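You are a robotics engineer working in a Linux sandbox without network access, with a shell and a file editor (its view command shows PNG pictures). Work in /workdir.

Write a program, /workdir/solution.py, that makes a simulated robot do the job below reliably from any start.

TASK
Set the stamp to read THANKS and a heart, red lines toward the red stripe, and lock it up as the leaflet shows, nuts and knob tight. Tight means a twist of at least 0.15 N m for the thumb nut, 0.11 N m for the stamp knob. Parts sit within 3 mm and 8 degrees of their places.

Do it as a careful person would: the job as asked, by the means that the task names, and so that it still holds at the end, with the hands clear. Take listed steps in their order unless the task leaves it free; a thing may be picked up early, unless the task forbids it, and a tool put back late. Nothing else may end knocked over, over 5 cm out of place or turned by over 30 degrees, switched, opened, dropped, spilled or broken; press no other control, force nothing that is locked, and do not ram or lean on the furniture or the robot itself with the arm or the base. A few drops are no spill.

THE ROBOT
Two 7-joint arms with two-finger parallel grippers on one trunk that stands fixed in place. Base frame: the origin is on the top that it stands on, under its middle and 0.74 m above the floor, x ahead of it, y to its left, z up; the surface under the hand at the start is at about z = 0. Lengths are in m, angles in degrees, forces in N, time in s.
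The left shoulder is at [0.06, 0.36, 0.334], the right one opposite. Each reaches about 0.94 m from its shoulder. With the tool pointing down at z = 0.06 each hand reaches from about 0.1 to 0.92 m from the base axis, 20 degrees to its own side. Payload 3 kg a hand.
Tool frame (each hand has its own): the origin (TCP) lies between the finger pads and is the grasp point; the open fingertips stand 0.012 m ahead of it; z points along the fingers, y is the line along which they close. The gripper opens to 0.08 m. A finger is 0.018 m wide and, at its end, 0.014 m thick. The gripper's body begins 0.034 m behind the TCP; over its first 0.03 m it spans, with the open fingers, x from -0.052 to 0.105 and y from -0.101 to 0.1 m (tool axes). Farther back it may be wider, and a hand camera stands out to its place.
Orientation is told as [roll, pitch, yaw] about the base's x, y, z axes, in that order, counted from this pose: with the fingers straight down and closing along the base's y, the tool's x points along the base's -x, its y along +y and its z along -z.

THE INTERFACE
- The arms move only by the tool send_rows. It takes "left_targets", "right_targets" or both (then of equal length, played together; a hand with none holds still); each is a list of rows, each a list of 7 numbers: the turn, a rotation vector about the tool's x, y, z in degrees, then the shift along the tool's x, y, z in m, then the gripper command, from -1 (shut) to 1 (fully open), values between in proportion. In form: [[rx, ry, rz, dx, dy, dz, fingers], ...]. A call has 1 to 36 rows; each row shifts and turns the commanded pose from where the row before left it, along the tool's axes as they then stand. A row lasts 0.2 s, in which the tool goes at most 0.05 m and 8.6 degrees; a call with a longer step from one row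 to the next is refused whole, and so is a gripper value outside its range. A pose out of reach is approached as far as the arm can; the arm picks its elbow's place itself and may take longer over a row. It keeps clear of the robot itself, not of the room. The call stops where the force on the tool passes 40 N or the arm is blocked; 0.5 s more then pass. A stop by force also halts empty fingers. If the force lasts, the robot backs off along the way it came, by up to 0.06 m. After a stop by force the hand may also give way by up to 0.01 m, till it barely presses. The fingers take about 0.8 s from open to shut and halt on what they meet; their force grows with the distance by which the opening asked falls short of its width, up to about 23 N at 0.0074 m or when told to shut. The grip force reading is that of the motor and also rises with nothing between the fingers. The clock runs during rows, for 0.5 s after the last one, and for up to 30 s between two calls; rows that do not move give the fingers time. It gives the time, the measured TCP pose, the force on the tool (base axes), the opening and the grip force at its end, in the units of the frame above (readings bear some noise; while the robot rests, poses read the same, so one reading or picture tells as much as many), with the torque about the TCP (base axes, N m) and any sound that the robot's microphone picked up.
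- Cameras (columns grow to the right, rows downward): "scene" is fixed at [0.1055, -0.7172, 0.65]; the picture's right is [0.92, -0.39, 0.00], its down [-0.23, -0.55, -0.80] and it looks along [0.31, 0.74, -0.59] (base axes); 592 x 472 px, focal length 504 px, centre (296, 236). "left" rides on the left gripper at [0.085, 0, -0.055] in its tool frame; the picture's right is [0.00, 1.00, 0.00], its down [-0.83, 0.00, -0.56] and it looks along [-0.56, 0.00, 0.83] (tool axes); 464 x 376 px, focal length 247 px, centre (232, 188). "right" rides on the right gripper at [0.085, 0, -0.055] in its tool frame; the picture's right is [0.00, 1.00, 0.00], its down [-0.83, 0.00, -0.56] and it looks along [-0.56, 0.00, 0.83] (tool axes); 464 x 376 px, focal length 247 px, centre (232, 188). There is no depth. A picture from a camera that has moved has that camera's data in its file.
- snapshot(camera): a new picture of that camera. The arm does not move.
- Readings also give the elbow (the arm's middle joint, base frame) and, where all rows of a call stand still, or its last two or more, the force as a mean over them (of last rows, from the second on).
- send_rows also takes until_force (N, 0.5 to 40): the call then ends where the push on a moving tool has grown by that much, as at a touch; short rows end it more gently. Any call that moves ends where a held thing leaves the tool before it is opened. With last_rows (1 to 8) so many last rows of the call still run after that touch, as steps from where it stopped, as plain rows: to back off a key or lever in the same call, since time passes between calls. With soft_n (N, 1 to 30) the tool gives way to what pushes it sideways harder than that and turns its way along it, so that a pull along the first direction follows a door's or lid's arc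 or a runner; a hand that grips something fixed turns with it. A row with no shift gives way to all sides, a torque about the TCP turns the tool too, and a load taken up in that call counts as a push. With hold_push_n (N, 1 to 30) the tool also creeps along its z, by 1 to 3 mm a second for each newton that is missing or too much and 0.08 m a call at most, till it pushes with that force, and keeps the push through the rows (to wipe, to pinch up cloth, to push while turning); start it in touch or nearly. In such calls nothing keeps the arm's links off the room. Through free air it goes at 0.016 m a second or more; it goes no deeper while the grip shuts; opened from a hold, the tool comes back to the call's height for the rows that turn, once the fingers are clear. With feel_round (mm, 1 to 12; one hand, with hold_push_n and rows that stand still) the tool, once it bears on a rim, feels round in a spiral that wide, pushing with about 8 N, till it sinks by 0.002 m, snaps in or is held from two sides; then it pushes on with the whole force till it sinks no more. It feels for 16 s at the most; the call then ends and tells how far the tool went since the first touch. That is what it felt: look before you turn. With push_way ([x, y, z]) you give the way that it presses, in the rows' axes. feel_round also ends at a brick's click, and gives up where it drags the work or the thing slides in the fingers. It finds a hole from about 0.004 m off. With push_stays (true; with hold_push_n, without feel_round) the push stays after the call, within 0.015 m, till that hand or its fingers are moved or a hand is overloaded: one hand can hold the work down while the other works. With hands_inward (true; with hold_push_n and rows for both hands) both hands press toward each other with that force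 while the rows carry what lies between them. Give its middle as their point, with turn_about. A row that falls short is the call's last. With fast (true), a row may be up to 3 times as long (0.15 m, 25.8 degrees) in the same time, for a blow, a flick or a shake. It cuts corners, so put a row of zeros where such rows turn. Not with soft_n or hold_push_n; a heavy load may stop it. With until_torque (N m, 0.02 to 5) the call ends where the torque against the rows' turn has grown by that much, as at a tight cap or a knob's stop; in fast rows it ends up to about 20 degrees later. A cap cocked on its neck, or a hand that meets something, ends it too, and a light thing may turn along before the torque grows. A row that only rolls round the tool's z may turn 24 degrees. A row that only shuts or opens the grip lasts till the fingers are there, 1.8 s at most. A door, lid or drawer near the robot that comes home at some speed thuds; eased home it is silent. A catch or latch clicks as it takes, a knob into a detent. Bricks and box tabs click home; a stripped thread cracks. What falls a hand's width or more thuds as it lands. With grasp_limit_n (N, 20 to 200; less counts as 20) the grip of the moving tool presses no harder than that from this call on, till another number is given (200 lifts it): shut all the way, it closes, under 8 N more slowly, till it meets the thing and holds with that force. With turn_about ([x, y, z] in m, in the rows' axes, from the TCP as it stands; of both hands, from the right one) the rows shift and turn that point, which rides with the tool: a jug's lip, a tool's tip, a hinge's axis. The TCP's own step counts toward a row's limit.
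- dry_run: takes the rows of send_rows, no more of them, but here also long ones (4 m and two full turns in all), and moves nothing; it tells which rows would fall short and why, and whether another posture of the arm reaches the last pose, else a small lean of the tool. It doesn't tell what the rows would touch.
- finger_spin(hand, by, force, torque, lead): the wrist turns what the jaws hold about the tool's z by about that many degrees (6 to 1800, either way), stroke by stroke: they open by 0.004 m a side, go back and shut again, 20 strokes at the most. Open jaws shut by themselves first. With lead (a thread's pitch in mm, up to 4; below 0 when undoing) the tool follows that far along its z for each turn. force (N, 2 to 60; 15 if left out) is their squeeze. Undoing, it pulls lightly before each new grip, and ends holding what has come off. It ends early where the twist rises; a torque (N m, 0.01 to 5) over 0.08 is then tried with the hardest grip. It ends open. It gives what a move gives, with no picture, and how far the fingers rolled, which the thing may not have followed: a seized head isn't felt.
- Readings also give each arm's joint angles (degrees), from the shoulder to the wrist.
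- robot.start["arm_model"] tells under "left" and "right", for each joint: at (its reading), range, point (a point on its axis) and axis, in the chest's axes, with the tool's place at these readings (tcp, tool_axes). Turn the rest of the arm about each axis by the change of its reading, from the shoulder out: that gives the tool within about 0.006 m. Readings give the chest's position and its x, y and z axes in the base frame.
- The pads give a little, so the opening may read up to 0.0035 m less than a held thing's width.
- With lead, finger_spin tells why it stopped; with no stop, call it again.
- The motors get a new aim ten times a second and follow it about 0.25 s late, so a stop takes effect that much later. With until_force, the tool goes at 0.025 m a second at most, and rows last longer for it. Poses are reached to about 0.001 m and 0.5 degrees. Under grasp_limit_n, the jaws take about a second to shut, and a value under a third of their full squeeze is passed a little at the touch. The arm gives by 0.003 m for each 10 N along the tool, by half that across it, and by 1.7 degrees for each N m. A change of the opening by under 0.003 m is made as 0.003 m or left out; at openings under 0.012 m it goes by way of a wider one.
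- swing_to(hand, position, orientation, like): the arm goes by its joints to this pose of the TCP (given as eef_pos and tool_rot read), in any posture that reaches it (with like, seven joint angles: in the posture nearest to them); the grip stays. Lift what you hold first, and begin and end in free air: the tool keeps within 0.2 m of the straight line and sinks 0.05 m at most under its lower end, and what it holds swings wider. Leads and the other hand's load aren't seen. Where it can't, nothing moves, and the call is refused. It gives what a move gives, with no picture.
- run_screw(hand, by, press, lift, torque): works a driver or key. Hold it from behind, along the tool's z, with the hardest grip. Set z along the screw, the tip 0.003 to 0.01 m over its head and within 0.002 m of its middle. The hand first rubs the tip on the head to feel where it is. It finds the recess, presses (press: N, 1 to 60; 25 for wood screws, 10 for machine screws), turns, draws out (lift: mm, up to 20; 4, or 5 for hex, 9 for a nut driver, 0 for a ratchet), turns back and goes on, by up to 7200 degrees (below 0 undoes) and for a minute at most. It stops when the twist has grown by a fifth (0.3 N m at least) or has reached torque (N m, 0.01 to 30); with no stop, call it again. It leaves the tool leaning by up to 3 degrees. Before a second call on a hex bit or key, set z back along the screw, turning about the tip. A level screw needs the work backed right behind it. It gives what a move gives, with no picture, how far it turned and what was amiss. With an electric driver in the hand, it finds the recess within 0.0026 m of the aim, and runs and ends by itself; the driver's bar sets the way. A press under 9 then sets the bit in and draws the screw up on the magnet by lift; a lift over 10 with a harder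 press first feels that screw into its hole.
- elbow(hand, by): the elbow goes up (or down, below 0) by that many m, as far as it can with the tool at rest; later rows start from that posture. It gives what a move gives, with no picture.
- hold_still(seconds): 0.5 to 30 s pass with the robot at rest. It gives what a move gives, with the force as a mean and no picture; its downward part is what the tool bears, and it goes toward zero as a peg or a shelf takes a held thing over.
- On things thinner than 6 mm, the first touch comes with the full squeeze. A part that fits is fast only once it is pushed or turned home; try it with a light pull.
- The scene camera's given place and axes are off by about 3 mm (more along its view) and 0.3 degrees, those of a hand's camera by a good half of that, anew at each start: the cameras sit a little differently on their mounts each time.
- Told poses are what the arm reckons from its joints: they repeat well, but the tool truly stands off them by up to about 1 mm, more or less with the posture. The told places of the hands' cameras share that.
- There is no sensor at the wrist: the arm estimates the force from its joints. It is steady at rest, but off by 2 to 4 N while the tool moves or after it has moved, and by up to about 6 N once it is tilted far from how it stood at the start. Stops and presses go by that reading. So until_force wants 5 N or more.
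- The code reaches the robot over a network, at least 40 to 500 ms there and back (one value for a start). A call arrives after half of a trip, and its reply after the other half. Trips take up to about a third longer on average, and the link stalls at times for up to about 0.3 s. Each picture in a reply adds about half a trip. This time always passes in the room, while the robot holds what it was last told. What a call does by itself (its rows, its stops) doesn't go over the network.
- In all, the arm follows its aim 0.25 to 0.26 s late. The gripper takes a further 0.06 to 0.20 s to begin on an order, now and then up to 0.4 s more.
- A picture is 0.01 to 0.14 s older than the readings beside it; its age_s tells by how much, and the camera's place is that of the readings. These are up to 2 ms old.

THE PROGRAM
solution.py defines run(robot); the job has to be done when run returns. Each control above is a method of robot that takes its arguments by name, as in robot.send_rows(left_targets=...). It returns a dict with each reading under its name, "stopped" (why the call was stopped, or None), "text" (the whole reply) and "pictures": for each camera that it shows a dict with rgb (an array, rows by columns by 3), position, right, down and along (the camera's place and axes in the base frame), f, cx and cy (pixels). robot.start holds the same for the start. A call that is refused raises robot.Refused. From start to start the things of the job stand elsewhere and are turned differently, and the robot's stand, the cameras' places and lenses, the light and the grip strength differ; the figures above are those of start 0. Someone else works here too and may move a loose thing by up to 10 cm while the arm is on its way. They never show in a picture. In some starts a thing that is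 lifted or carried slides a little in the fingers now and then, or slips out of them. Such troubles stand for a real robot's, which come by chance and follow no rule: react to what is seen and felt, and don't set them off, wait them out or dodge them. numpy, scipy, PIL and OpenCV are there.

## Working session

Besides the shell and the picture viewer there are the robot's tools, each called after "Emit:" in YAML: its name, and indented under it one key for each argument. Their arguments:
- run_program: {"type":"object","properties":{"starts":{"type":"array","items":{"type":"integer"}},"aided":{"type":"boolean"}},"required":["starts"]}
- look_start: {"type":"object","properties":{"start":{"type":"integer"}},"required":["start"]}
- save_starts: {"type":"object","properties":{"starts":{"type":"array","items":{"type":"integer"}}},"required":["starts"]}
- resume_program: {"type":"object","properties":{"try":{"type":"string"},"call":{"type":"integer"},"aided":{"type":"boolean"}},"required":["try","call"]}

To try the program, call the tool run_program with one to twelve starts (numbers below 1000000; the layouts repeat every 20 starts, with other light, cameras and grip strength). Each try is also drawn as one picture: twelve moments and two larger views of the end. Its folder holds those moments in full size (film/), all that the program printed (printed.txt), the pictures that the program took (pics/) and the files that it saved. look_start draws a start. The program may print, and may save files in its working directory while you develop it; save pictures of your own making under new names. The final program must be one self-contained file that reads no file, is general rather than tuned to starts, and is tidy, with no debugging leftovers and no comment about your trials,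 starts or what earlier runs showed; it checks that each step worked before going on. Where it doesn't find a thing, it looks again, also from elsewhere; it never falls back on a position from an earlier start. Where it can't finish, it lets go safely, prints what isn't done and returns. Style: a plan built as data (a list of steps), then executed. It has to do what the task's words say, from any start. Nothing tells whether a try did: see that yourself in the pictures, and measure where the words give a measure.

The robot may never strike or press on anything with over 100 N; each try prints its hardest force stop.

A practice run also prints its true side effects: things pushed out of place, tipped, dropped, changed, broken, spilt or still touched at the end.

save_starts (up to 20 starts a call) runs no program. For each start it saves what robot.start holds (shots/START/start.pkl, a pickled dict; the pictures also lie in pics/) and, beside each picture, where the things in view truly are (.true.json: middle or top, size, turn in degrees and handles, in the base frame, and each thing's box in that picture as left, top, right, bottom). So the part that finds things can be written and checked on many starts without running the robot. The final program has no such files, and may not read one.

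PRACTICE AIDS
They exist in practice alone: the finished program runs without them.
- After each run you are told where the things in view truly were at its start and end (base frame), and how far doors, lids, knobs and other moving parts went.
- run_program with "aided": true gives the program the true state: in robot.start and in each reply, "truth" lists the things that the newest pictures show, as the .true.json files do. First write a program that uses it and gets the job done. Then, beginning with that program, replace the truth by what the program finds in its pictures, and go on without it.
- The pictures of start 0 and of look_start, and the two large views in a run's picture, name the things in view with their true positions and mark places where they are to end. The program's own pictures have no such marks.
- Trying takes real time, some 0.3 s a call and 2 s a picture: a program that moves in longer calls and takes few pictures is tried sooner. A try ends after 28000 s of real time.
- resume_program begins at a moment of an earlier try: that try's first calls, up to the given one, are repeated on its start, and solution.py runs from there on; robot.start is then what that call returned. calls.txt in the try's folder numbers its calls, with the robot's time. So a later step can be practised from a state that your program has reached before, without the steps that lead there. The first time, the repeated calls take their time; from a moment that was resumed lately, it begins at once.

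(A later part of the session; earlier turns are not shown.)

```bash
cd /workdir && cat src/k_job.py
```

```text
# ---------------------------------------------------------------- doing the job

FAR, CLOSE, LAST_LOOK = 0.26, 0.16, 0.026
FIRST_LOOKS = [(0.33, 0.0), (0.3, 0.15), (0.3, -0.15), (0.3, 0.3), (0.3, -0.3), (0.38, 0.07), (0.38, -0.07)]
# Where the camera is aimed, in the frame's axes: over the board, and then all round it.
SURVEY = [(0, -0.13), (-0.19, -0.13), (-0.38, -0.13), (-0.38, 0.05), (-0.19, 0.05),
          (0, 0.05), (0.19, 0.05), (0.38, 0.05), (0.38, -0.13), (0.19, -0.13)]
WIDER_SURVEY = list(itertools.product((-0.57, -0.45, -0.28, -0.1, 0.1, 0.28, 0.45, 0.57), (-0.22, -0.04, 0.13)))
ATTEMPTS = 24


class Job:
    """Carries out the plan with one arm at a time, while the other is parked."""

    def __init__(self, robot):
        readings = dict(robot.start)
        self.arms = [Arm(robot, name, readings) for name in ("left", "right")]
        self.arms[0].other, self.arms[1].other = self.arms[::-1]
        self.bench = Bench([arm.chain.plinth for arm in self.arms])
        self.arm = self.held = self.hold = self.grip = self.last_place = None
        self.destinations = []

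    # -- moving and looking

    def park(self):
        if self.arm:
            self.arm.travel(PARKED, self.bench.solids())
            self.arm = None

    def go(self, reach, rise=0.0):
        if self.arm is not reach.arm:
            self.park()
            self.arm = reach.arm
        self.arm.travel(reach.posture, self.bench.solids(self.held), shifted(reach.tool, rise * UP))

    def best_reach(self, options_of, rise=0.0):
        """The best of the poses open to either arm; the one at work is preferred."""
        found = [reached(arm, options_of(arm), self.bench.solids(), rise, arm.joints) for arm in self.arms]
        return min(filter(None, found), key=lambda reach: reach.cost + 1.5 * (reach.arm is not self.arm), default=None)

    def look(self):
        view = self.look_at_hold() if self.held else self.arm.look()
        self.bench.notice(view)
        return view

    def look_at_hold(self, is_lifted=True):
        view = self.arm.look()
        self.check_width()
        hold, support = measured_hold(self.held.shape, self.hold, view, self.bench.screens(self.held), is_lifted)
        if support < 0.4:
            raise Setback(f"the {self.held.shape.name} is not to be made out in the fingers")
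        self.carry(hold)
        return view

    def look_at(self, point, distance, side=UP):
        """Takes a view of a point, or gives None if neither camera gets there."""
        for _ in range(2):
            reach = self.best_reach(lambda arm: viewpoints(arm.mount, point, distance, side, self.bench.solids()))
            if reach is None:
                return None
            try:
                self.go(reach)
                return self.look()
            except Setback as setback:
                print(f"looking round: {setback}")

    def survey(self):
        for self.arm in self.arms:
            self.arm.grip(OPEN)
            self.arm.rise(max(0.0, 0.33 - self.arm.tool[2, 3]))
            self.park()
        for x, y in FIRST_LOOKS:
            if self.bench.frame is None:
                self.look_at(np.array([x, y, 0.0]), 0.3)
        if self.bench.frame is None:
            raise NotFound("the frame is not to be found")
        for x, y in SURVEY:
            self.look_at(apply(self.bench.frame, (x, y, 0)), FAR)

    # -- finding parts

    def unread_blocks(self):
        return [thing for thing in self.bench.things if thing.shape is BLOCK and thing.is_loose and not thing.sharpness]

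    def searches(self, step, offsets):
        """Ways to look for a step's part, from where it was last seen outward: (point, distance, side)."""
        places, tried = [apply(self.bench.frame, (x, y, 0)) for x, y in offsets], []
        if self.last_place is not None:
            yield self.last_place, FAR, UP
            places.sort(key=lambda place: np.linalg.norm(place - self.last_place))
        for place in places:
            while step.glyph and (blocks := [block for block in self.unread_blocks() if block not in tried]):
                tried.append(blocks[0])
                yield blocks[0].middle, CLOSE, unit(blocks[0].at[:3, 2] + 1.05 * UP)
            yield place, FAR, UP

    def seen_closely(self, thing):
        """Looks at a thing from close by; it is forgotten if it doesn't show."""
        self.last_place = thing.middle
        view = self.look_at(thing.middle, CLOSE) or self.look_at(thing.middle, FAR)
        if thing in self.bench.things and thing.last_view is not view:
            self.bench.things.remove(thing)
        return thing in self.bench.things

    def find(self, step):
        """The thing that a step calls for; failing that, a block whose label can't be seen."""
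        home = apply(self.bench.frame, step.place)
        for offsets in (SURVEY, WIDER_SURVEY):
            for way in itertools.chain(self.searches(step, offsets), [None]):
                for _ in range(4):
                    things = [thing for thing in self.bench.things if thing.is_loose and step.suits(thing)]
                    thing = min(things, key=lambda thing: np.linalg.norm(thing.middle - home), default=None)
                    if thing and self.seen_closely(thing) and step.suits(thing):
                        return thing
                if way:
                    self.look_at(*way)
            for thing in self.unread_blocks() if step.glyph else []:
                if self.seen_closely(thing) and (step.suits(thing) or thing in self.unread_blocks()):
                    return thing
        raise NotFound(f"no {step.shape.name} for it is to be found")

    # -- taking

    def choose_grip(self, thing, step):
        """The arm and grip with which a thing gets nearest to its place, or None."""
        self.destinations = destinations(self.arms, self.bench, thing, step)
        for skews, destination in itertools.product([(0,), (-15, 15), (-30, 30)], self.destinations):
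            ways = transfers(self.arms, thing, destination, self.bench.solids(thing), skews)
            best = min(itertools.islice(ways, 10), default=None,
                       key=lambda way: way.cost + 0.5 * (way.arm is not self.arm) + way.arm.random.uniform(0, 0.3))
            if best:
                return best
        return None

    def drag(self, thing, shift):
        """Draws a thing along the surface with the shut fingertips on its top; tells if a hand got there."""
        options = touches(thing, shift, self.bench.solids(thing))
        reach = self.best_reach(lambda arm: options, HOVER)
        if reach:
            self.go(reach, HOVER)
            self.arm.grip(0.0)
            self.arm.move(shifted(reach.tool, 0.004 * UP), step=0.006, until_force=8)
            self.arm.line(shifted(reach.tool, -0.006 * UP), step=0.001, rests=1, until_force=5)
            self.arm.move(shifted(self.arm.aim, -0.002 * UP))
            self.arm.line(shifted(self.arm.aim, shift), step=0.003, rests=1, until_force=15)
            self.withdraw()
        return reach is not None

    def take(self, thing, step):
        planned, expected = self.choose_grip(thing, step), thing.at
        if planned is None:
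            if any(self.drag(thing, shift) for shift in ways_out(self.arms, self.bench, thing)):
                raise Setback(f"the {thing.shape.name} had to be drawn into the open")
            raise Setback(f"no hand gets at the {thing.shape.name}")
        self.go(planned, HOVER)
        self.look()
        if thing not in self.bench.things or apart(thing.shape, thing.at, expected) > 0.006:
            raise Setback(f"the {thing.shape.name} is no longer where it was")
        arm, options = self.arm, [grip for grip in grips(thing, self.bench.solids(), [planned.skew])
                                  if grip.width == planned.width and gap(grip.tool, planned.tool)[1] < 9]
        if not options:
            raise arm.dead_end(arm.joints, f"the chosen grip on the {thing.shape.name} is not clear")
        self.grip = min(options, key=lambda grip: gap(grip.tool, planned.tool)[1] + grip.cost / 10)
        arm.opening = self.grip.opening
        arm.move(shifted(self.grip.tool, HOVER * UP), rests=3)
        arm.move(shifted(self.grip.tool, 0.035 * UP), step=0.008)
        if stopped := arm.line(self.grip.tool, step=0.003, rests=1, until_force=8):
            if gap(arm.tool, self.grip.tool)[0] > 0.003:
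                raise arm.dead_end(arm.joints, f"the fingers do not get down to the {thing.shape.name}: {stopped}")
            arm.rise(0.001)
        arm.grip(0.0)
        if not self.grips_right():
            arm.grip(self.grip.opening)
            raise arm.dead_end(arm.joints, f"the fingers missed the {thing.shape.name}")
        self.held, thing.is_loose = thing, False
        self.carry(pinched(thing, arm.tool, self.grip.width))
        self.look_at_hold(is_lifted=False)
        arm.move(shifted(arm.aim, HOVER * UP), step=0.006)

    def grips_right(self):
        return -0.0045 < self.arm.width - self.grip.width < 0.0025

    def check_width(self):
        if not self.grips_right():
            raise Setback(f"the {self.held.shape.name} has slipped")

    def carry(self, hold):
        self.hold, self.held.at = hold, self.arm.tool @ hold
        self.arm.load = apply(hold, self.held.shape.skin)

    # -- putting

    def let_go(self, opening):
        thing = self.held
        thing.at, thing.doubt, thing.is_loose = self.arm.tool @ self.hold, 0.003, True
        self.held, self.arm.load, self.last_place = None, np.zeros((0, 3)), thing.middle
        self.arm.grip(opening)

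    def withdraw(self):
        """Lifts the hand clear of everything and, if it is empty, opens it."""
        lowest = apply(self.arm.tool, np.vstack([hand_points(self.arm.width), self.arm.load]))[:, 2].min()
        tops = floor(self.bench.low_solids(t for t in self.bench.things if t is not self.held),
                     self.arm.tool[None, :3, 3], 0.01)
        self.arm.move(shifted(self.arm.aim, max(0.0, max(0.07, tops[0] + 0.025) - lowest) * UP), step=0.008)
        if not self.held:
            self.arm.grip(OPEN)

    def deliver(self, step, may_seat):
        """Takes the held thing to its place or, failing that, to an open spot; tells if it is in place."""
        self.look()
        solids = self.bench.solids(self.held)
        for destination in self.destinations[0 if may_seat else 1:]:
            reach = reached(self.arm, destination(self.hold, self.grip.opening), solids, HOVER, self.arm.joints)
            if reach:
                self.seat(step, reach) if reach.is_seat else self.set_down(reach)
                return reach.is_seat
        self.put_back()
        return False

    def set_down(self, reach):
        arm, target = self.arm, reach.tool @ self.hold
        self.go(reach, HOVER)
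        self.look()
        tool, outline = target @ inverse(self.hold), apply(target, self.held.shape.skin)
        if (hand_room(tool, reach.opening, self.bench.solids(self.held)) < 0
                or clearance(self.bench.obstacles(self.held), outline, table=False).min() < 0.005):
            raise Setback("the open spot is no longer clear")
        arm.move(shifted(tool, HOVER * UP))
        arm.move(shifted(tool, 0.008 * UP), step=0.006, until_force=10)
        if arm.line(shifted(tool, -0.001 * UP), step=0.001, rests=1, until_force=5):
            arm.rise(0.0006)
        self.let_go(reach.opening)
        self.withdraw()

    def put_back(self):
        """Sets the held thing down where it was taken from."""
        arm = self.arm
        reach = reached(arm, [replace(self.grip, opening=arm.width)], self.bench.solids(self.held), HOVER, arm.joints)
        if reach:
            self.go(reach, HOVER)
        arm.line(shifted(arm.aim, (self.grip.tool[2, 3] - arm.aim[2, 3]) * UP), step=0.002, until_force=6)
        self.let_go(self.grip.opening)
        self.withdraw()

    def seat(self, step, reach):
        """Lowers the held part into its window or onto its studs, and lets go of it there."""
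        arm, bench, tool = self.arm, self.bench, reach.tool
        place = inverse(bench.frame) @ tool @ self.hold
        self.go(reach, HOVER)
        for height in (HOVER, LAST_LOOK):
            arm.move(shifted(tool, height * UP), step=0.008, rests=1)
            view = self.look()
            bench.refit_frame(view, step.place)
            if step.shape is KNOB:
                bench.frame = shifted(bench.frame, bench.stud_offset(view))
            tool = bench.frame @ place @ inverse(self.hold)
            if (angle(tool[:3, 2], -UP) > SEATING_LEAN + 5
                    or hand_room(tool, reach.opening, bench.solids(self.held)) < 0):
                raise Setback(f"the {step.shape.name} has slid too far in the fingers")
            if height == HOVER:
                arm.move(shifted(tool, height * UP))
        arm.move(shifted(tool, (step.entry + 0.004) * UP), step=0.004, rests=1)
        arm.line(shifted(tool, -0.001 * UP), step=0.001, rests=1, until_force=6)
        is_high = arm.tool[2, 3] > tool[2, 3] + step.entry / 3
        if is_high or step.thread:
            down = (-UP @ arm.aim[:3, :3]).tolist()
            arm.line(arm.aim, rests=2, hold_push_n=6, feel_round=4 if is_high else 2, push_way=down)
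        self.check_width()
        if arm.tool[2, 3] > tool[2, 3] + max(0.002, step.entry / 3):
            raise Setback(f"the {step.shape.name} does not go home")
        self.let_go(reach.opening)

    def screw_down(self, step):
        """Turns a part that rests on its stud till it is tight."""
        purchase = GRIPS[step.shape]
        centre = apply(self.bench.frame, step.place) + max(0.014, purchase.height) * UP
        if np.linalg.norm(self.arm.tool[:3, 3] - centre) > 0.015:
            options = [Reach(0, tool_pose(centre, yaw), purchase.width + 0.012) for yaw in range(0, 360, 30)]
            reach = self.best_reach(lambda arm: options, HOVER)
            if reach is None:
                raise Setback(f"no hand gets at the {step.shape.name}")
            self.go(reach, HOVER)
            self.arm.grip(reach.opening)
        arm, advance, stopped = self.arm, 0.0, None
        for _ in range(6):
            arm.centre_on(tool_pose(centre - min(advance, step.thread) * UP, heading(-arm.aim[:3, 0])))
            reply = arm.call("finger_spin", hand=arm.name, by=1800, lead=1000 * LEAD, torque=step.torque)
            arm.aim, arm.opening, stopped = arm.tool, arm.width, reply["stopped"]
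            advance += LEAD * reply.get("fingers rolled", 0) / 360
            if stopped:
                break
        if "torque" not in (stopped or ""):
            raise Setback(f"the {step.shape.name} does not tighten: {stopped}")

    # -- checking

    def shows_in_place(self, step, view, depths):
        """Whether a view shows a step's part in its place, screwed down by one of the depths."""
        home = self.bench.frame @ pose(step.place)
        near = [thing for thing in self.bench.things if thing.is_loose and thing.shape is step.shape
                and np.linalg.norm(thing.middle - apply(home, step.shape.middle)) < 0.012]
        screens = self.bench.screens(near[0] if near else None)
        for at in (shifted(home, -depth * UP) for depth in depths):
            seen, support = fit(step.shape, at, view, leeway(0.7, (1, 1, 2)), screens, (5, 3, 2, 1.2))
            is_there = support > 0.45 and apart(step.shape, seen, at) < 0.0025 and looks_like(step.shape, seen, view)
            if is_there and step.glyph:
                reading = read_label(view, seen, screens)
                is_there = reading is not None and reading[0] == step.glyph and reading[1][0, 0] > 0.5
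            if is_there:
                self.bench.things = [thing for thing in self.bench.things if thing not in near]
                self.bench.things.append(Thing(step.shape, at, 0.001, step.glyph, sharpness=1.0))
                return True
        return False

    def is_in_place(self, step, depths):
        """Looks at a step's place from where the hand is and, in doubt, from two other sides."""
        if self.shows_in_place(step, self.arm.look(), depths):
            return True
        middle = apply(self.bench.frame, step.place + step.shape.middle)
        for side in ((0.5, -0.3, 1), (-0.5, -0.3, 1)):
            view = self.look_at(middle, CLOSE, unit(self.bench.frame[:3, :3] @ side))
            if view and self.shows_in_place(step, view, depths):
                return True
        return False

    def may_be_in_place(self, step):
        """Whether the part was last known at its place, so that it may have stayed there."""
        return (self.last_place is not None and not self.held
                and np.linalg.norm((self.last_place - apply(self.bench.frame, step.place))[:2]) < 0.012)

    def secure(self, step):
        """Tightens a part that is in place, checks it by eye, and counts it as fixed."""
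        if step.thread:
            self.screw_down(step)
        self.withdraw()
        if not self.is_in_place(step, [step.thread]):
            raise Setback(f"the {step.shape.name} does not sit as it should")
        self.bench.things[-1].is_loose = False

    # -- whole steps

    def recover(self):
        """Gets the hand into free air after a setback, and notes a lost part."""
        if self.held and self.arm.width < self.grip.width / 2:
            self.last_place = self.arm.tool[:3, 3] * (1, 1, 0)
            self.bench.things.remove(self.held)
            self.held, self.arm.load = None, np.zeros((0, 3))
        if self.arm:
            with suppress(Setback):
                self.withdraw()

    def do(self, step):
        self.last_place, failures = None, 0
        for arm in self.arms:
            arm.dead_ends.clear()
        for _ in range(ATTEMPTS):
            try:
                if self.may_be_in_place(step) and self.is_in_place(step, np.linspace(0, step.thread, 3)):
                    return self.secure(step)
                if not self.held:
                    self.take(self.find(step), step)
                    failures = 0
                if failures > 2:
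                    self.put_back()
                elif self.deliver(step, may_seat=failures < 2):
                    return self.secure(step)
            except Setback as setback:
                print(f"{step.title}: {setback}")
                failures += 1
                self.recover()
        raise Setback("it failed too often")

    def finish(self):
        """Leaves the hands empty and clear."""
        for _ in range(3):
            try:
                if self.held:
                    self.put_back()
                return self.park()
            except Setback as setback:
                print(f"clearing the hands: {setback}")
                self.recover()


def run(robot):
    job, undone = Job(robot), list(PLAN)
    try:
        job.survey()
        while undone:
            job.do(undone[0])
            print(f"done: {undone.pop(0).title}")
    except (Setback, NotFound, robot.Refused) as reason:
        print(f"stopped: {reason}")
        print("not done: " + "; ".join(step.title for step in undone))
    finally:
        job.finish()
```

```bash
cd /workdir && cat src/i_plan.py src/j_grips.py; cat dev/x_log.py
```

```text
# ---------------------------------------------------------------- the plan

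@dataclass
class Step:
    """A part and its place in the frame's axes."""
    title: str
    shape: Shape
    place: tuple
    entry: float
    glyph: str = None
    thread: float = 0.0
    torque: float = 0.0

    def suits(self, thing):
        return thing.shape is self.shape and (self.glyph is None or thing.glyph == self.glyph)


LEAD = 0.001
# entry: how far above its place the part first meets the stamp; thread: how far it then screws down.
PLAN = [
    *(Step(f"set the {glyph} block", BLOCK, (x / 1000, 0, 0), entry=0.014, glyph=glyph)
      for glyph, x in zip([*"THANKS", HEART], WINDOWS)),
    Step("lay the plate over the studs", PLATE, (0, 0, 0.03), entry=0.015),
    *(Step(f"tighten the {side} thumb nut", NUT, (x / 1000, 0, 0.042), entry=0.003, thread=0.006, torque=0.24)
      for side, x in zip(("left", "right"), STUDS)),
    Step("tighten the knob", KNOB, (0, 0, 0.044), entry=0.003, thread=0.006, torque=0.2)]


# ---------------------------------------------------------------- choosing grips and places

@dataclass
class Purchase:
    """Where the TCP goes on a part's axis, upright and upside down, its width there, and how much higher will do."""
    height: float
    inverted: float
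    width: float
    lift: float


GRIPS = {BLOCK: Purchase(0.029, 0.016, 0.018, 0.008), NUT: Purchase(0.011, 0.002, 0.0236, 0.007),
         KNOB: Purchase(0.034, 0.028, 0.034, 0.004), PLATE: Purchase(0.008, 0.0, 0.036, 0.007)}
BY_STUD = Purchase(0.0215, 0.0, 0.006, 0.003)
OPEN = 0.08
HOVER = 0.05
LEAST_ROOM = 0.001
PITCHES = (-46, 62)
LONGEST_DROP = 0.016
SEATING_LEAN = 16
WAY_DOWN = np.linspace(0, 0.03, 5)[:, None, None] * UP


@dataclass
class Reach:
    """A pose of the tool, with the posture in which an arm comes to it."""
    cost: float
    tool: np.ndarray
    opening: float = OPEN
    arm: Arm = None
    posture: np.ndarray = None
    width: float = 0.0
    skew: float = 0.0
    is_seat: bool = False


def hand_room(tool, opening, solids):
    """Clearance of the hand at a pose and on its way straight down to it."""
    return clearance(solids, apply(tool, hand_points(opening)) + WAY_DOWN, 0.02).min()


def reached(arm, options, solids, rise, near=None, enough=4):
    """The best of some tool poses that an arm can come down to from above, or None."""
    found = []
    for option in sorted(options, key=lambda option: option.cost):
        if hand_room(option.tool, option.opening, solids) < LEAST_ROOM:
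            continue
        tools = [shifted(option.tool, rise * UP), option.tool] if rise else [option.tool]
        posture, strain = arm.posture(tools, solids, near)
        if posture is not None:
            found.append(replace(option, cost=option.cost + strain, arm=arm, posture=posture))
        if len(found) == enough:
            break
    return min(found, key=lambda reach: reach.cost, default=None)


def viewpoints(mount, point, distance, side, solids):
    """Tool poses whose camera sees a point from about the given side."""
    options = []
    for yaw, pitch in itertools.product(range(-180, 180, 30), range(-16, 65, 10)):
        tool = tool_pose((0, 0, 0), yaw, pitch)
        camera = tool @ mount
        sight = unit(camera[:3, 2] - 0.12 * camera[:3, 1])
        tool, off = shifted(tool, point - camera[:3, 3] - distance * sight), angle(-sight, side)
        if off < 28 and hand_room(tool, OPEN, solids) > 0.012:
            options.append(Reach(off / 25 + abs(pitch) / 60 + abs(yaw) / 360, tool))
    return options


def closing_lines(thing):
    """Level lines along which the fingers can close on a thing: (direction, grip point, purchase, pitches)."""
    purchase, axes, lean = GRIPS[thing.shape], thing.at[:3, :3].T, tilt(thing.at)
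    point = apply(thing.at, (purchase.inverted if lean > 135 else purchase.height) * UP)
    pitches = range(-45, 56, 5) if lean > 20 else range(-30, 51, 10)
    if thing.shape is PLATE:
        lines = [axes[1]]
    elif thing.shape is BLOCK:
        lines = [axis for axis in axes[:2] if abs(axis[2]) < 0.5]
    elif 6 < lean < 174:
        lines = [np.cross(axes[2], UP)]
    else:
        lines = rot(2, np.arange(0, 180, 22.5))[:, 0]
    ways = [(line, point, purchase, pitches) for line in lines]
    if thing.shape in (BLOCK, NUT) and abs(lean - 90) < 20:
        end_to_end = replace(purchase, width=2 * thing.shape.middle[2])
        ways.append((axes[2], thing.middle + 0.003 * UP, end_to_end, pitches if thing.shape is NUT else [0]))
    if thing.shape is PLATE:
        ways += [(line, apply(thing.at, BY_STUD.height * UP), BY_STUD, range(-20, 21, 10)) for line in axes[:2]]
    return ways


def grips(thing, solids, skews=(0,)):
    """The grips on a thing that leave the hand clear, the most natural first.

    A skew is the angle by which the fingers close askew to the thing.
    """
    found = []
    for (line, point, purchase, pitches), side, skew in itertools.product(closing_lines(thing), (-90, 90), skews):
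        yaw, width = wrap(heading(line) + side + skew), purchase.width
        lifts = np.arange(0, purchase.lift + 0.0005, 0.001)
        for pitch, spare in itertools.product(pitches, (0.024, 0.016) if skew else (0.014, 0.006)):
            tool = tool_pose(point, yaw, pitch)
            hand = apply(tool, hand_points(width + spare))
            clear = lifts[clearance(solids, hand + lifts[:, None, None] * UP, 0.01).min(1) > LEAST_ROOM + 0.0003]
            if not len(clear):
                continue
            tool = shifted(tool, clear[0] * UP)
            is_known = found and np.allclose(found[-1].tool, tool)
            if not is_known and hand_room(tool, width + spare, solids) > LEAST_ROOM:
                cost = abs(pitch) / 12 + abs(yaw) / 360 + abs(skew) / 10 + 150 * clear[0] + 60 * max(0, 0.014 - spare)
                found.append(Reach(cost + 4 * (purchase is BY_STUD), tool, width + spare, width=width, skew=skew))
    return sorted(found, key=lambda grip: grip.cost)


def pinched(thing, tool, width):
    """A thing's pose in the tool's axes once the fingers have centred it and, if they meet flats, squared it."""
    hold, centre = inverse(tool) @ thing.at, thing.shape.middle
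    axes = hold[:3, :3].T
    if thing.shape is BLOCK or abs(axes[2, 1]) > 0.8:
        line = axes[np.abs(axes[:, 1]).argmax()]
        hold = pose(turn=turn_onto(line, line * (0, 1, 0))) @ hold
    elif thing.shape is PLATE:
        line = axes[2 if width == BY_STUD.width else 0]
        hold = pose(turn=turn_onto(line, line * (1, 0, 1))) @ hold
    else:
        centre = GRIPS[thing.shape].height * UP
    return shifted(hold, -apply(hold, centre) * (0, 1, 0))


def measured_hold(shape, hold, view, screens, is_lifted):
    """A held part's pose in the tool's axes as a view shows it, and its support.

    One view tells little of depth. So the part is taken to be at the height where it rested till
    it is lifted, and then to stay put or slide straight down, unless something else fits far better.
    """
    closing = view.tool[:3, 1]
    level = unit(np.cross(UP, closing))
    axes = np.column_stack([level, closing, np.cross(level, closing)])
    sideways, rolling, pivoting = (1.0, 5.0, 2.0) if shape is PLATE else (0.4, 1.0, 0.4)

    def best(offsets, along, down, pivoting, handicap):
        prior = leeway((along, sideways, down), (rolling, pivoting, 0.7), axes)
        guesses = [nudged(view.tool @ hold, np.r_[axes @ (x, 0, z), np.radians(pitch) * closing])
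                   for x, z, pitch in offsets]
        at, support = max((fit(shape, at, view, prior, screens, (4, 2.5, 1.2), margin=0) for at in guesses),
                          key=lambda pair: pair[1])
        return support - handicap, support, inverse(view.tool) @ at

    fits = [best(itertools.product((0, -0.003, 0.003), (0, 0.003, 0.006), (0, -10, 10)), 1.0, 1.0, 3.0, 0.25)]
    if is_lifted:
        fits += [best([(0, 0, 0)], 0.15, 0.15, pivoting, 0.0),
                 best([(0, z, 0) for z in (0.001, 0.003, 0.005, 0.008)], 0.1, 1.5, pivoting, 0.03)]
    else:
        fits += [best([(x, 0, 0) for x in (0, -0.002, 0.002)], 2.0, 0.1, pivoting, 0.0)]
    _, support, hold = max(fits, key=lambda entry: entry[0])
    return hold, support


def seats(step, frame, hold, opening):
    """Tool poses that put a held part in its place; there are none for a plate held by its stud."""
    if opening < GRIPS[step.shape].width:
        return []
    turns = {BLOCK: [0], PLATE: [0, 180]}.get(step.shape, range(0, 360, 30))
    tools = [frame @ pose(step.place, rot(2, turn)) @ inverse(hold) for turn in turns]
    lean = angle(tools[0][:3, 2], -UP)
    opening = min(opening, GRIPS[step.shape].width + 0.007)
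    return [Reach(lean / 8, tool, opening, is_seat=True) for tool in tools if lean < SEATING_LEAN]


def free_spots(bench, thing):
    """Some open spots on the board near a thing, with their costs."""
    grid = np.array(list(itertools.product(range(-330, 331, 20), range(-150, 91, 20), [0]))) / 1000
    spots = apply(bench.frame, grid)
    room = np.min([solid.distance(spots + 0.008 * UP) for solid in bench.obstacles(thing)], axis=0)
    far = np.linalg.norm((spots - thing.middle)[:, :2], axis=1)
    costs = 3 * far + 40 * np.maximum(0, 0.08 - room) + 10 * np.maximum(0, np.abs(spots[:, 1]) - 0.28)
    chosen = []
    for index in np.argsort(costs):
        if all(np.linalg.norm(spots[index] - other) > 0.07 for other, _ in chosen) and len(chosen) < 8:
            chosen.append((spots[index], costs[index]))
    return chosen


def free_places(bench, thing, lean, spots):
    """Poses in which a thing would rest on the board, clear of all else, with their costs."""
    places, board, obstacles = [], bench.fixed([BOARD]), bench.obstacles(thing)
    for (spot, cost), bearing in itertools.product(spots, range(0, 360, 30)):
        at = thing.shape.resting(spot, lean, bearing)
        outline = apply(at, thing.shape.skin[::3])
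        if clearance(obstacles, outline, 0.03, table=False).min() > 0.02 and floor(board, outline).min() > 0:
            places.append((at, cost))
    return places


def set_downs(shape, lean, places, hold, opening):
    """Tool poses that set a held part down in one of some poses with the given tilt."""
    axis, pointer = DOWNWARD @ hold[:3, 2], 2 if lean else 0
    if abs(axis[1]) > 0.7:
        pitches = [0] if lean == 90 else []
    else:
        pitches = {wrap(side * lean - np.degrees(np.arctan2(axis[0], axis[2]))) for side in (-1, 1)}
    options = []
    for pitch in pitches:
        tool = tool_pose((0, 0, 0), 0, pitch)
        if not lean:
            tool = pose(turn=turn_onto((tool @ hold)[:3, 2], UP)) @ tool
        held = tool @ hold
        foot = np.r_[apply(held, shape.middle)[:2], apply(held, shape.skin)[:, 2].min()]
        drop = max(0.0, foot[2] + 0.0005 - apply(tool, hand_points(opening))[:, 2].min())
        if not PITCHES[0] < pitch < PITCHES[1] or drop > (LONGEST_DROP if lean else 0.001):
            continue
        for at, cost in places:
            spot = np.r_[apply(at, shape.middle)[:2], BOARD_TOP + 0.001 + drop]
            turn = rot(2, heading(at[:3, pointer]) - heading(held[:3, pointer]))
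            there = pose(spot, turn) @ shifted(tool, -foot)
            options.append(Reach(cost + abs(pitch) / 12 + 300 * drop, there, opening))
    return options


def transfers(arms, thing, destination, others, skews=(0,)):
    """The grips from which an arm can bring a thing to a destination; the cost is that of both ends."""
    solids = others + thing.solids
    for grip in grips(thing, solids, skews):
        targets = destination(pinched(thing, grip.tool, grip.width), grip.opening)
        for arm in arms if targets else []:
            take = reached(arm, [grip], solids, HOVER, arm.joints)
            give = take and reached(arm, targets, others, HOVER, take.posture, enough=3)
            if give:
                yield replace(take, cost=take.cost + give.cost)


def destinations(arms, bench, thing, step):
    """Where a thing may go, the best first; each is a function from its hold to tool poses.

    A thing that can't go to its place is stood up on an open spot; if that can't be done at once,
    it is laid down where a hand can get at it better.
    """
    shape, spots, others = thing.shape, free_spots(bench, thing), bench.solids(thing)

    def can_be_raised(at, lean):
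        spot = [(np.r_[apply(at, shape.middle)[:2], BOARD_TOP], 0)]
        ways = (partial(set_downs, shape, less, free_places(bench, thing, less, spot))
                for less in shape.tilts if less < lean)
        return any(any(transfers(arms, Thing(shape, at), way, others)) for way in ways)

    @cache
    def places(lean, is_choosy):
        if not is_choosy:
            return free_places(bench, thing, lean, spots)
        good = ((place for place in free_places(bench, thing, lean, [spot]) if can_be_raised(place[0], lean))
                for spot in spots)
        return list(itertools.islice((place for here in good for place in itertools.islice(here, 3)), 12))

    def to_board(lean, is_choosy, hold, opening):
        return set_downs(shape, lean, places(lean, is_choosy), hold, opening)

    def to_place(hold, opening):
        is_known = step.suits(thing) and (thing.sharpness or not step.glyph)
        return seats(step, bench.frame, hold, opening) if is_known else []

    leans = sorted({min(lean, 90) for lean in shape.tilts if lean})
    return [to_place, partial(to_board, 0, False)] + [
        partial(to_board, lean, is_choosy) for is_choosy in (True, False) for lean in leans]


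def ways_out(arms, bench, thing):
    """Level shifts that would bring a hemmed-in thing to where a hand gets at it, the best first."""
    others, obstacles, found = bench.solids(thing), bench.obstacles(thing) + bench.plinths, []
    for length, bearing in itertools.product((0.03, 0.06), range(0, 360, 30)):
        shift = length * rot(2, bearing)[:, 0]
        path = apply(thing.at, thing.shape.skin) + np.linspace(0, 1, 9)[:, None, None] * shift
        room = clearance(obstacles, path, table=False).min(1)
        meets_board = clearance(bench.fixed([BOARD]), path[-1] + 0.003 * UP).min() < 0
        if room.min() > min(room[0], 0.005) - 0.0005 and not meets_board:
            moved = Thing(thing.shape, shifted(thing.at, shift))
            options = grips(moved, others + moved.solids)
            costs = [reach.cost for arm in arms if (reach := reached(arm, options, others, HOVER, enough=1))]
            if costs:
                found.append((min(costs) + 30 * length - 100 * min(room[-1], 0.03), shift))
    return [shift for _, shift in sorted(found, key=lambda entry: entry[0])]


def touches(thing, shift, others):
    """Tool poses with the shut fingertips just over a thing's top, which stay clear through a shift."""
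    top, options = outermost(apply(thing.at, thing.shape.skin), UP) + 0.003 * UP, []
    for yaw, pitch in itertools.product(range(-180, 180, 30), range(-30, 51, 10)):
        tool = tool_pose((0, 0, 0), yaw, pitch)
        tool = shifted(tool, top - outermost(apply(tool, hand_points(0)), -UP))
        if all(hand_room(shifted(tool, part * shift - 0.003 * UP), 0, others) > LEAST_ROOM for part in (0, 0.5, 1)):
            options.append(Reach(abs(pitch) / 12 + abs(yaw) / 360, tool, 0.0))
    return options


# ======== development logging
import time as _t2
def _truth(job,thing):
    T=[t for t in job.arms[0].robot.last.get('truth',[]) if thing.shape.name in t['name'] and not 'frame' in t['name']]
    t=min(T,key=lambda t:np.linalg.norm(thing.middle-t['centre']),default=None)
    if t is None: return ''
    e=(thing.middle-t['centre'])*1000
    return f"| {t['name']} err(tool) {(e@job.arm.tool[:3,:3]).round(1)} tilt {tilt(thing.at):.1f}/{t['tilt']} yaw {heading(thing.at[:3,0]):.1f}/{t['yaw']}"
def _wrap(cls,name,after=None):
    f=getattr(cls,name)
    def g(self,*a,**k):
        t=_t2.process_time()
        if not after: print('>',name,*[getattr(x,'title',None) or getattr(getattr(x,'shape',None),'name','') for x in a])
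        r=f(self,*a,**k)
        if after: print(f'< {name} cpu{_t2.process_time()-t:.1f}',after(self,r,*a))
        return r
    setattr(cls,name,g)
def _desc(t): return f"{t.glyph or t.shape.name}@{t.middle.round(3).tolist()}t{tilt(t.at):.0f}".replace(' ','')
for _n in('take','seat','set_down','put_back','screw_down','secure','recover','do','drag'): _wrap(Job,_n)
_wrap(Job,'shows_in_place',lambda s,r,*a:r)
_wrap(Bench,'stud_offset',lambda s,r,*a:(r*1000).round(1))
_wrap(Job,'survey',lambda s,r:' '.join(map(_desc,s.bench.things))+f' frame {s.bench.frame[:3,3]}')
_wrap(Job,'find',lambda s,r,st:_desc(r)+_truth(s,r))
_wrap(Job,'choose_grip',lambda s,r,*a:r and f"{r.arm.name} cost{r.cost:.1f} open{r.opening:.3f} z{r.tool[2,3]:.4f} lean{angle(r.tool[:3,2],-UP):.0f}")
_wrap(Job,'look',lambda s,r:f"n{len(s.bench.things)}")
_wrap(Job,'look_at_hold',lambda s,r:f"{(s.hold[:3,3]*1000).round(1)} ax{np.degrees(np.arcsin(s.hold[:2,2])).round(1)} {_truth(s,s.held)}")
_wrap(Bench,'refit_frame',lambda s,r,*a:f"{s.frame[:3,3]} {heading(s.frame[:3,0]):.2f}")
_mh=measured_hold
def measured_hold(*a):
    h,s=_mh(*a); print(f'  hold support {s:.2f} moved {((h-a[1])[:3,3]*1000).round(1)} {gap(h,a[1])[1]:.1f}deg'); return h,s
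```

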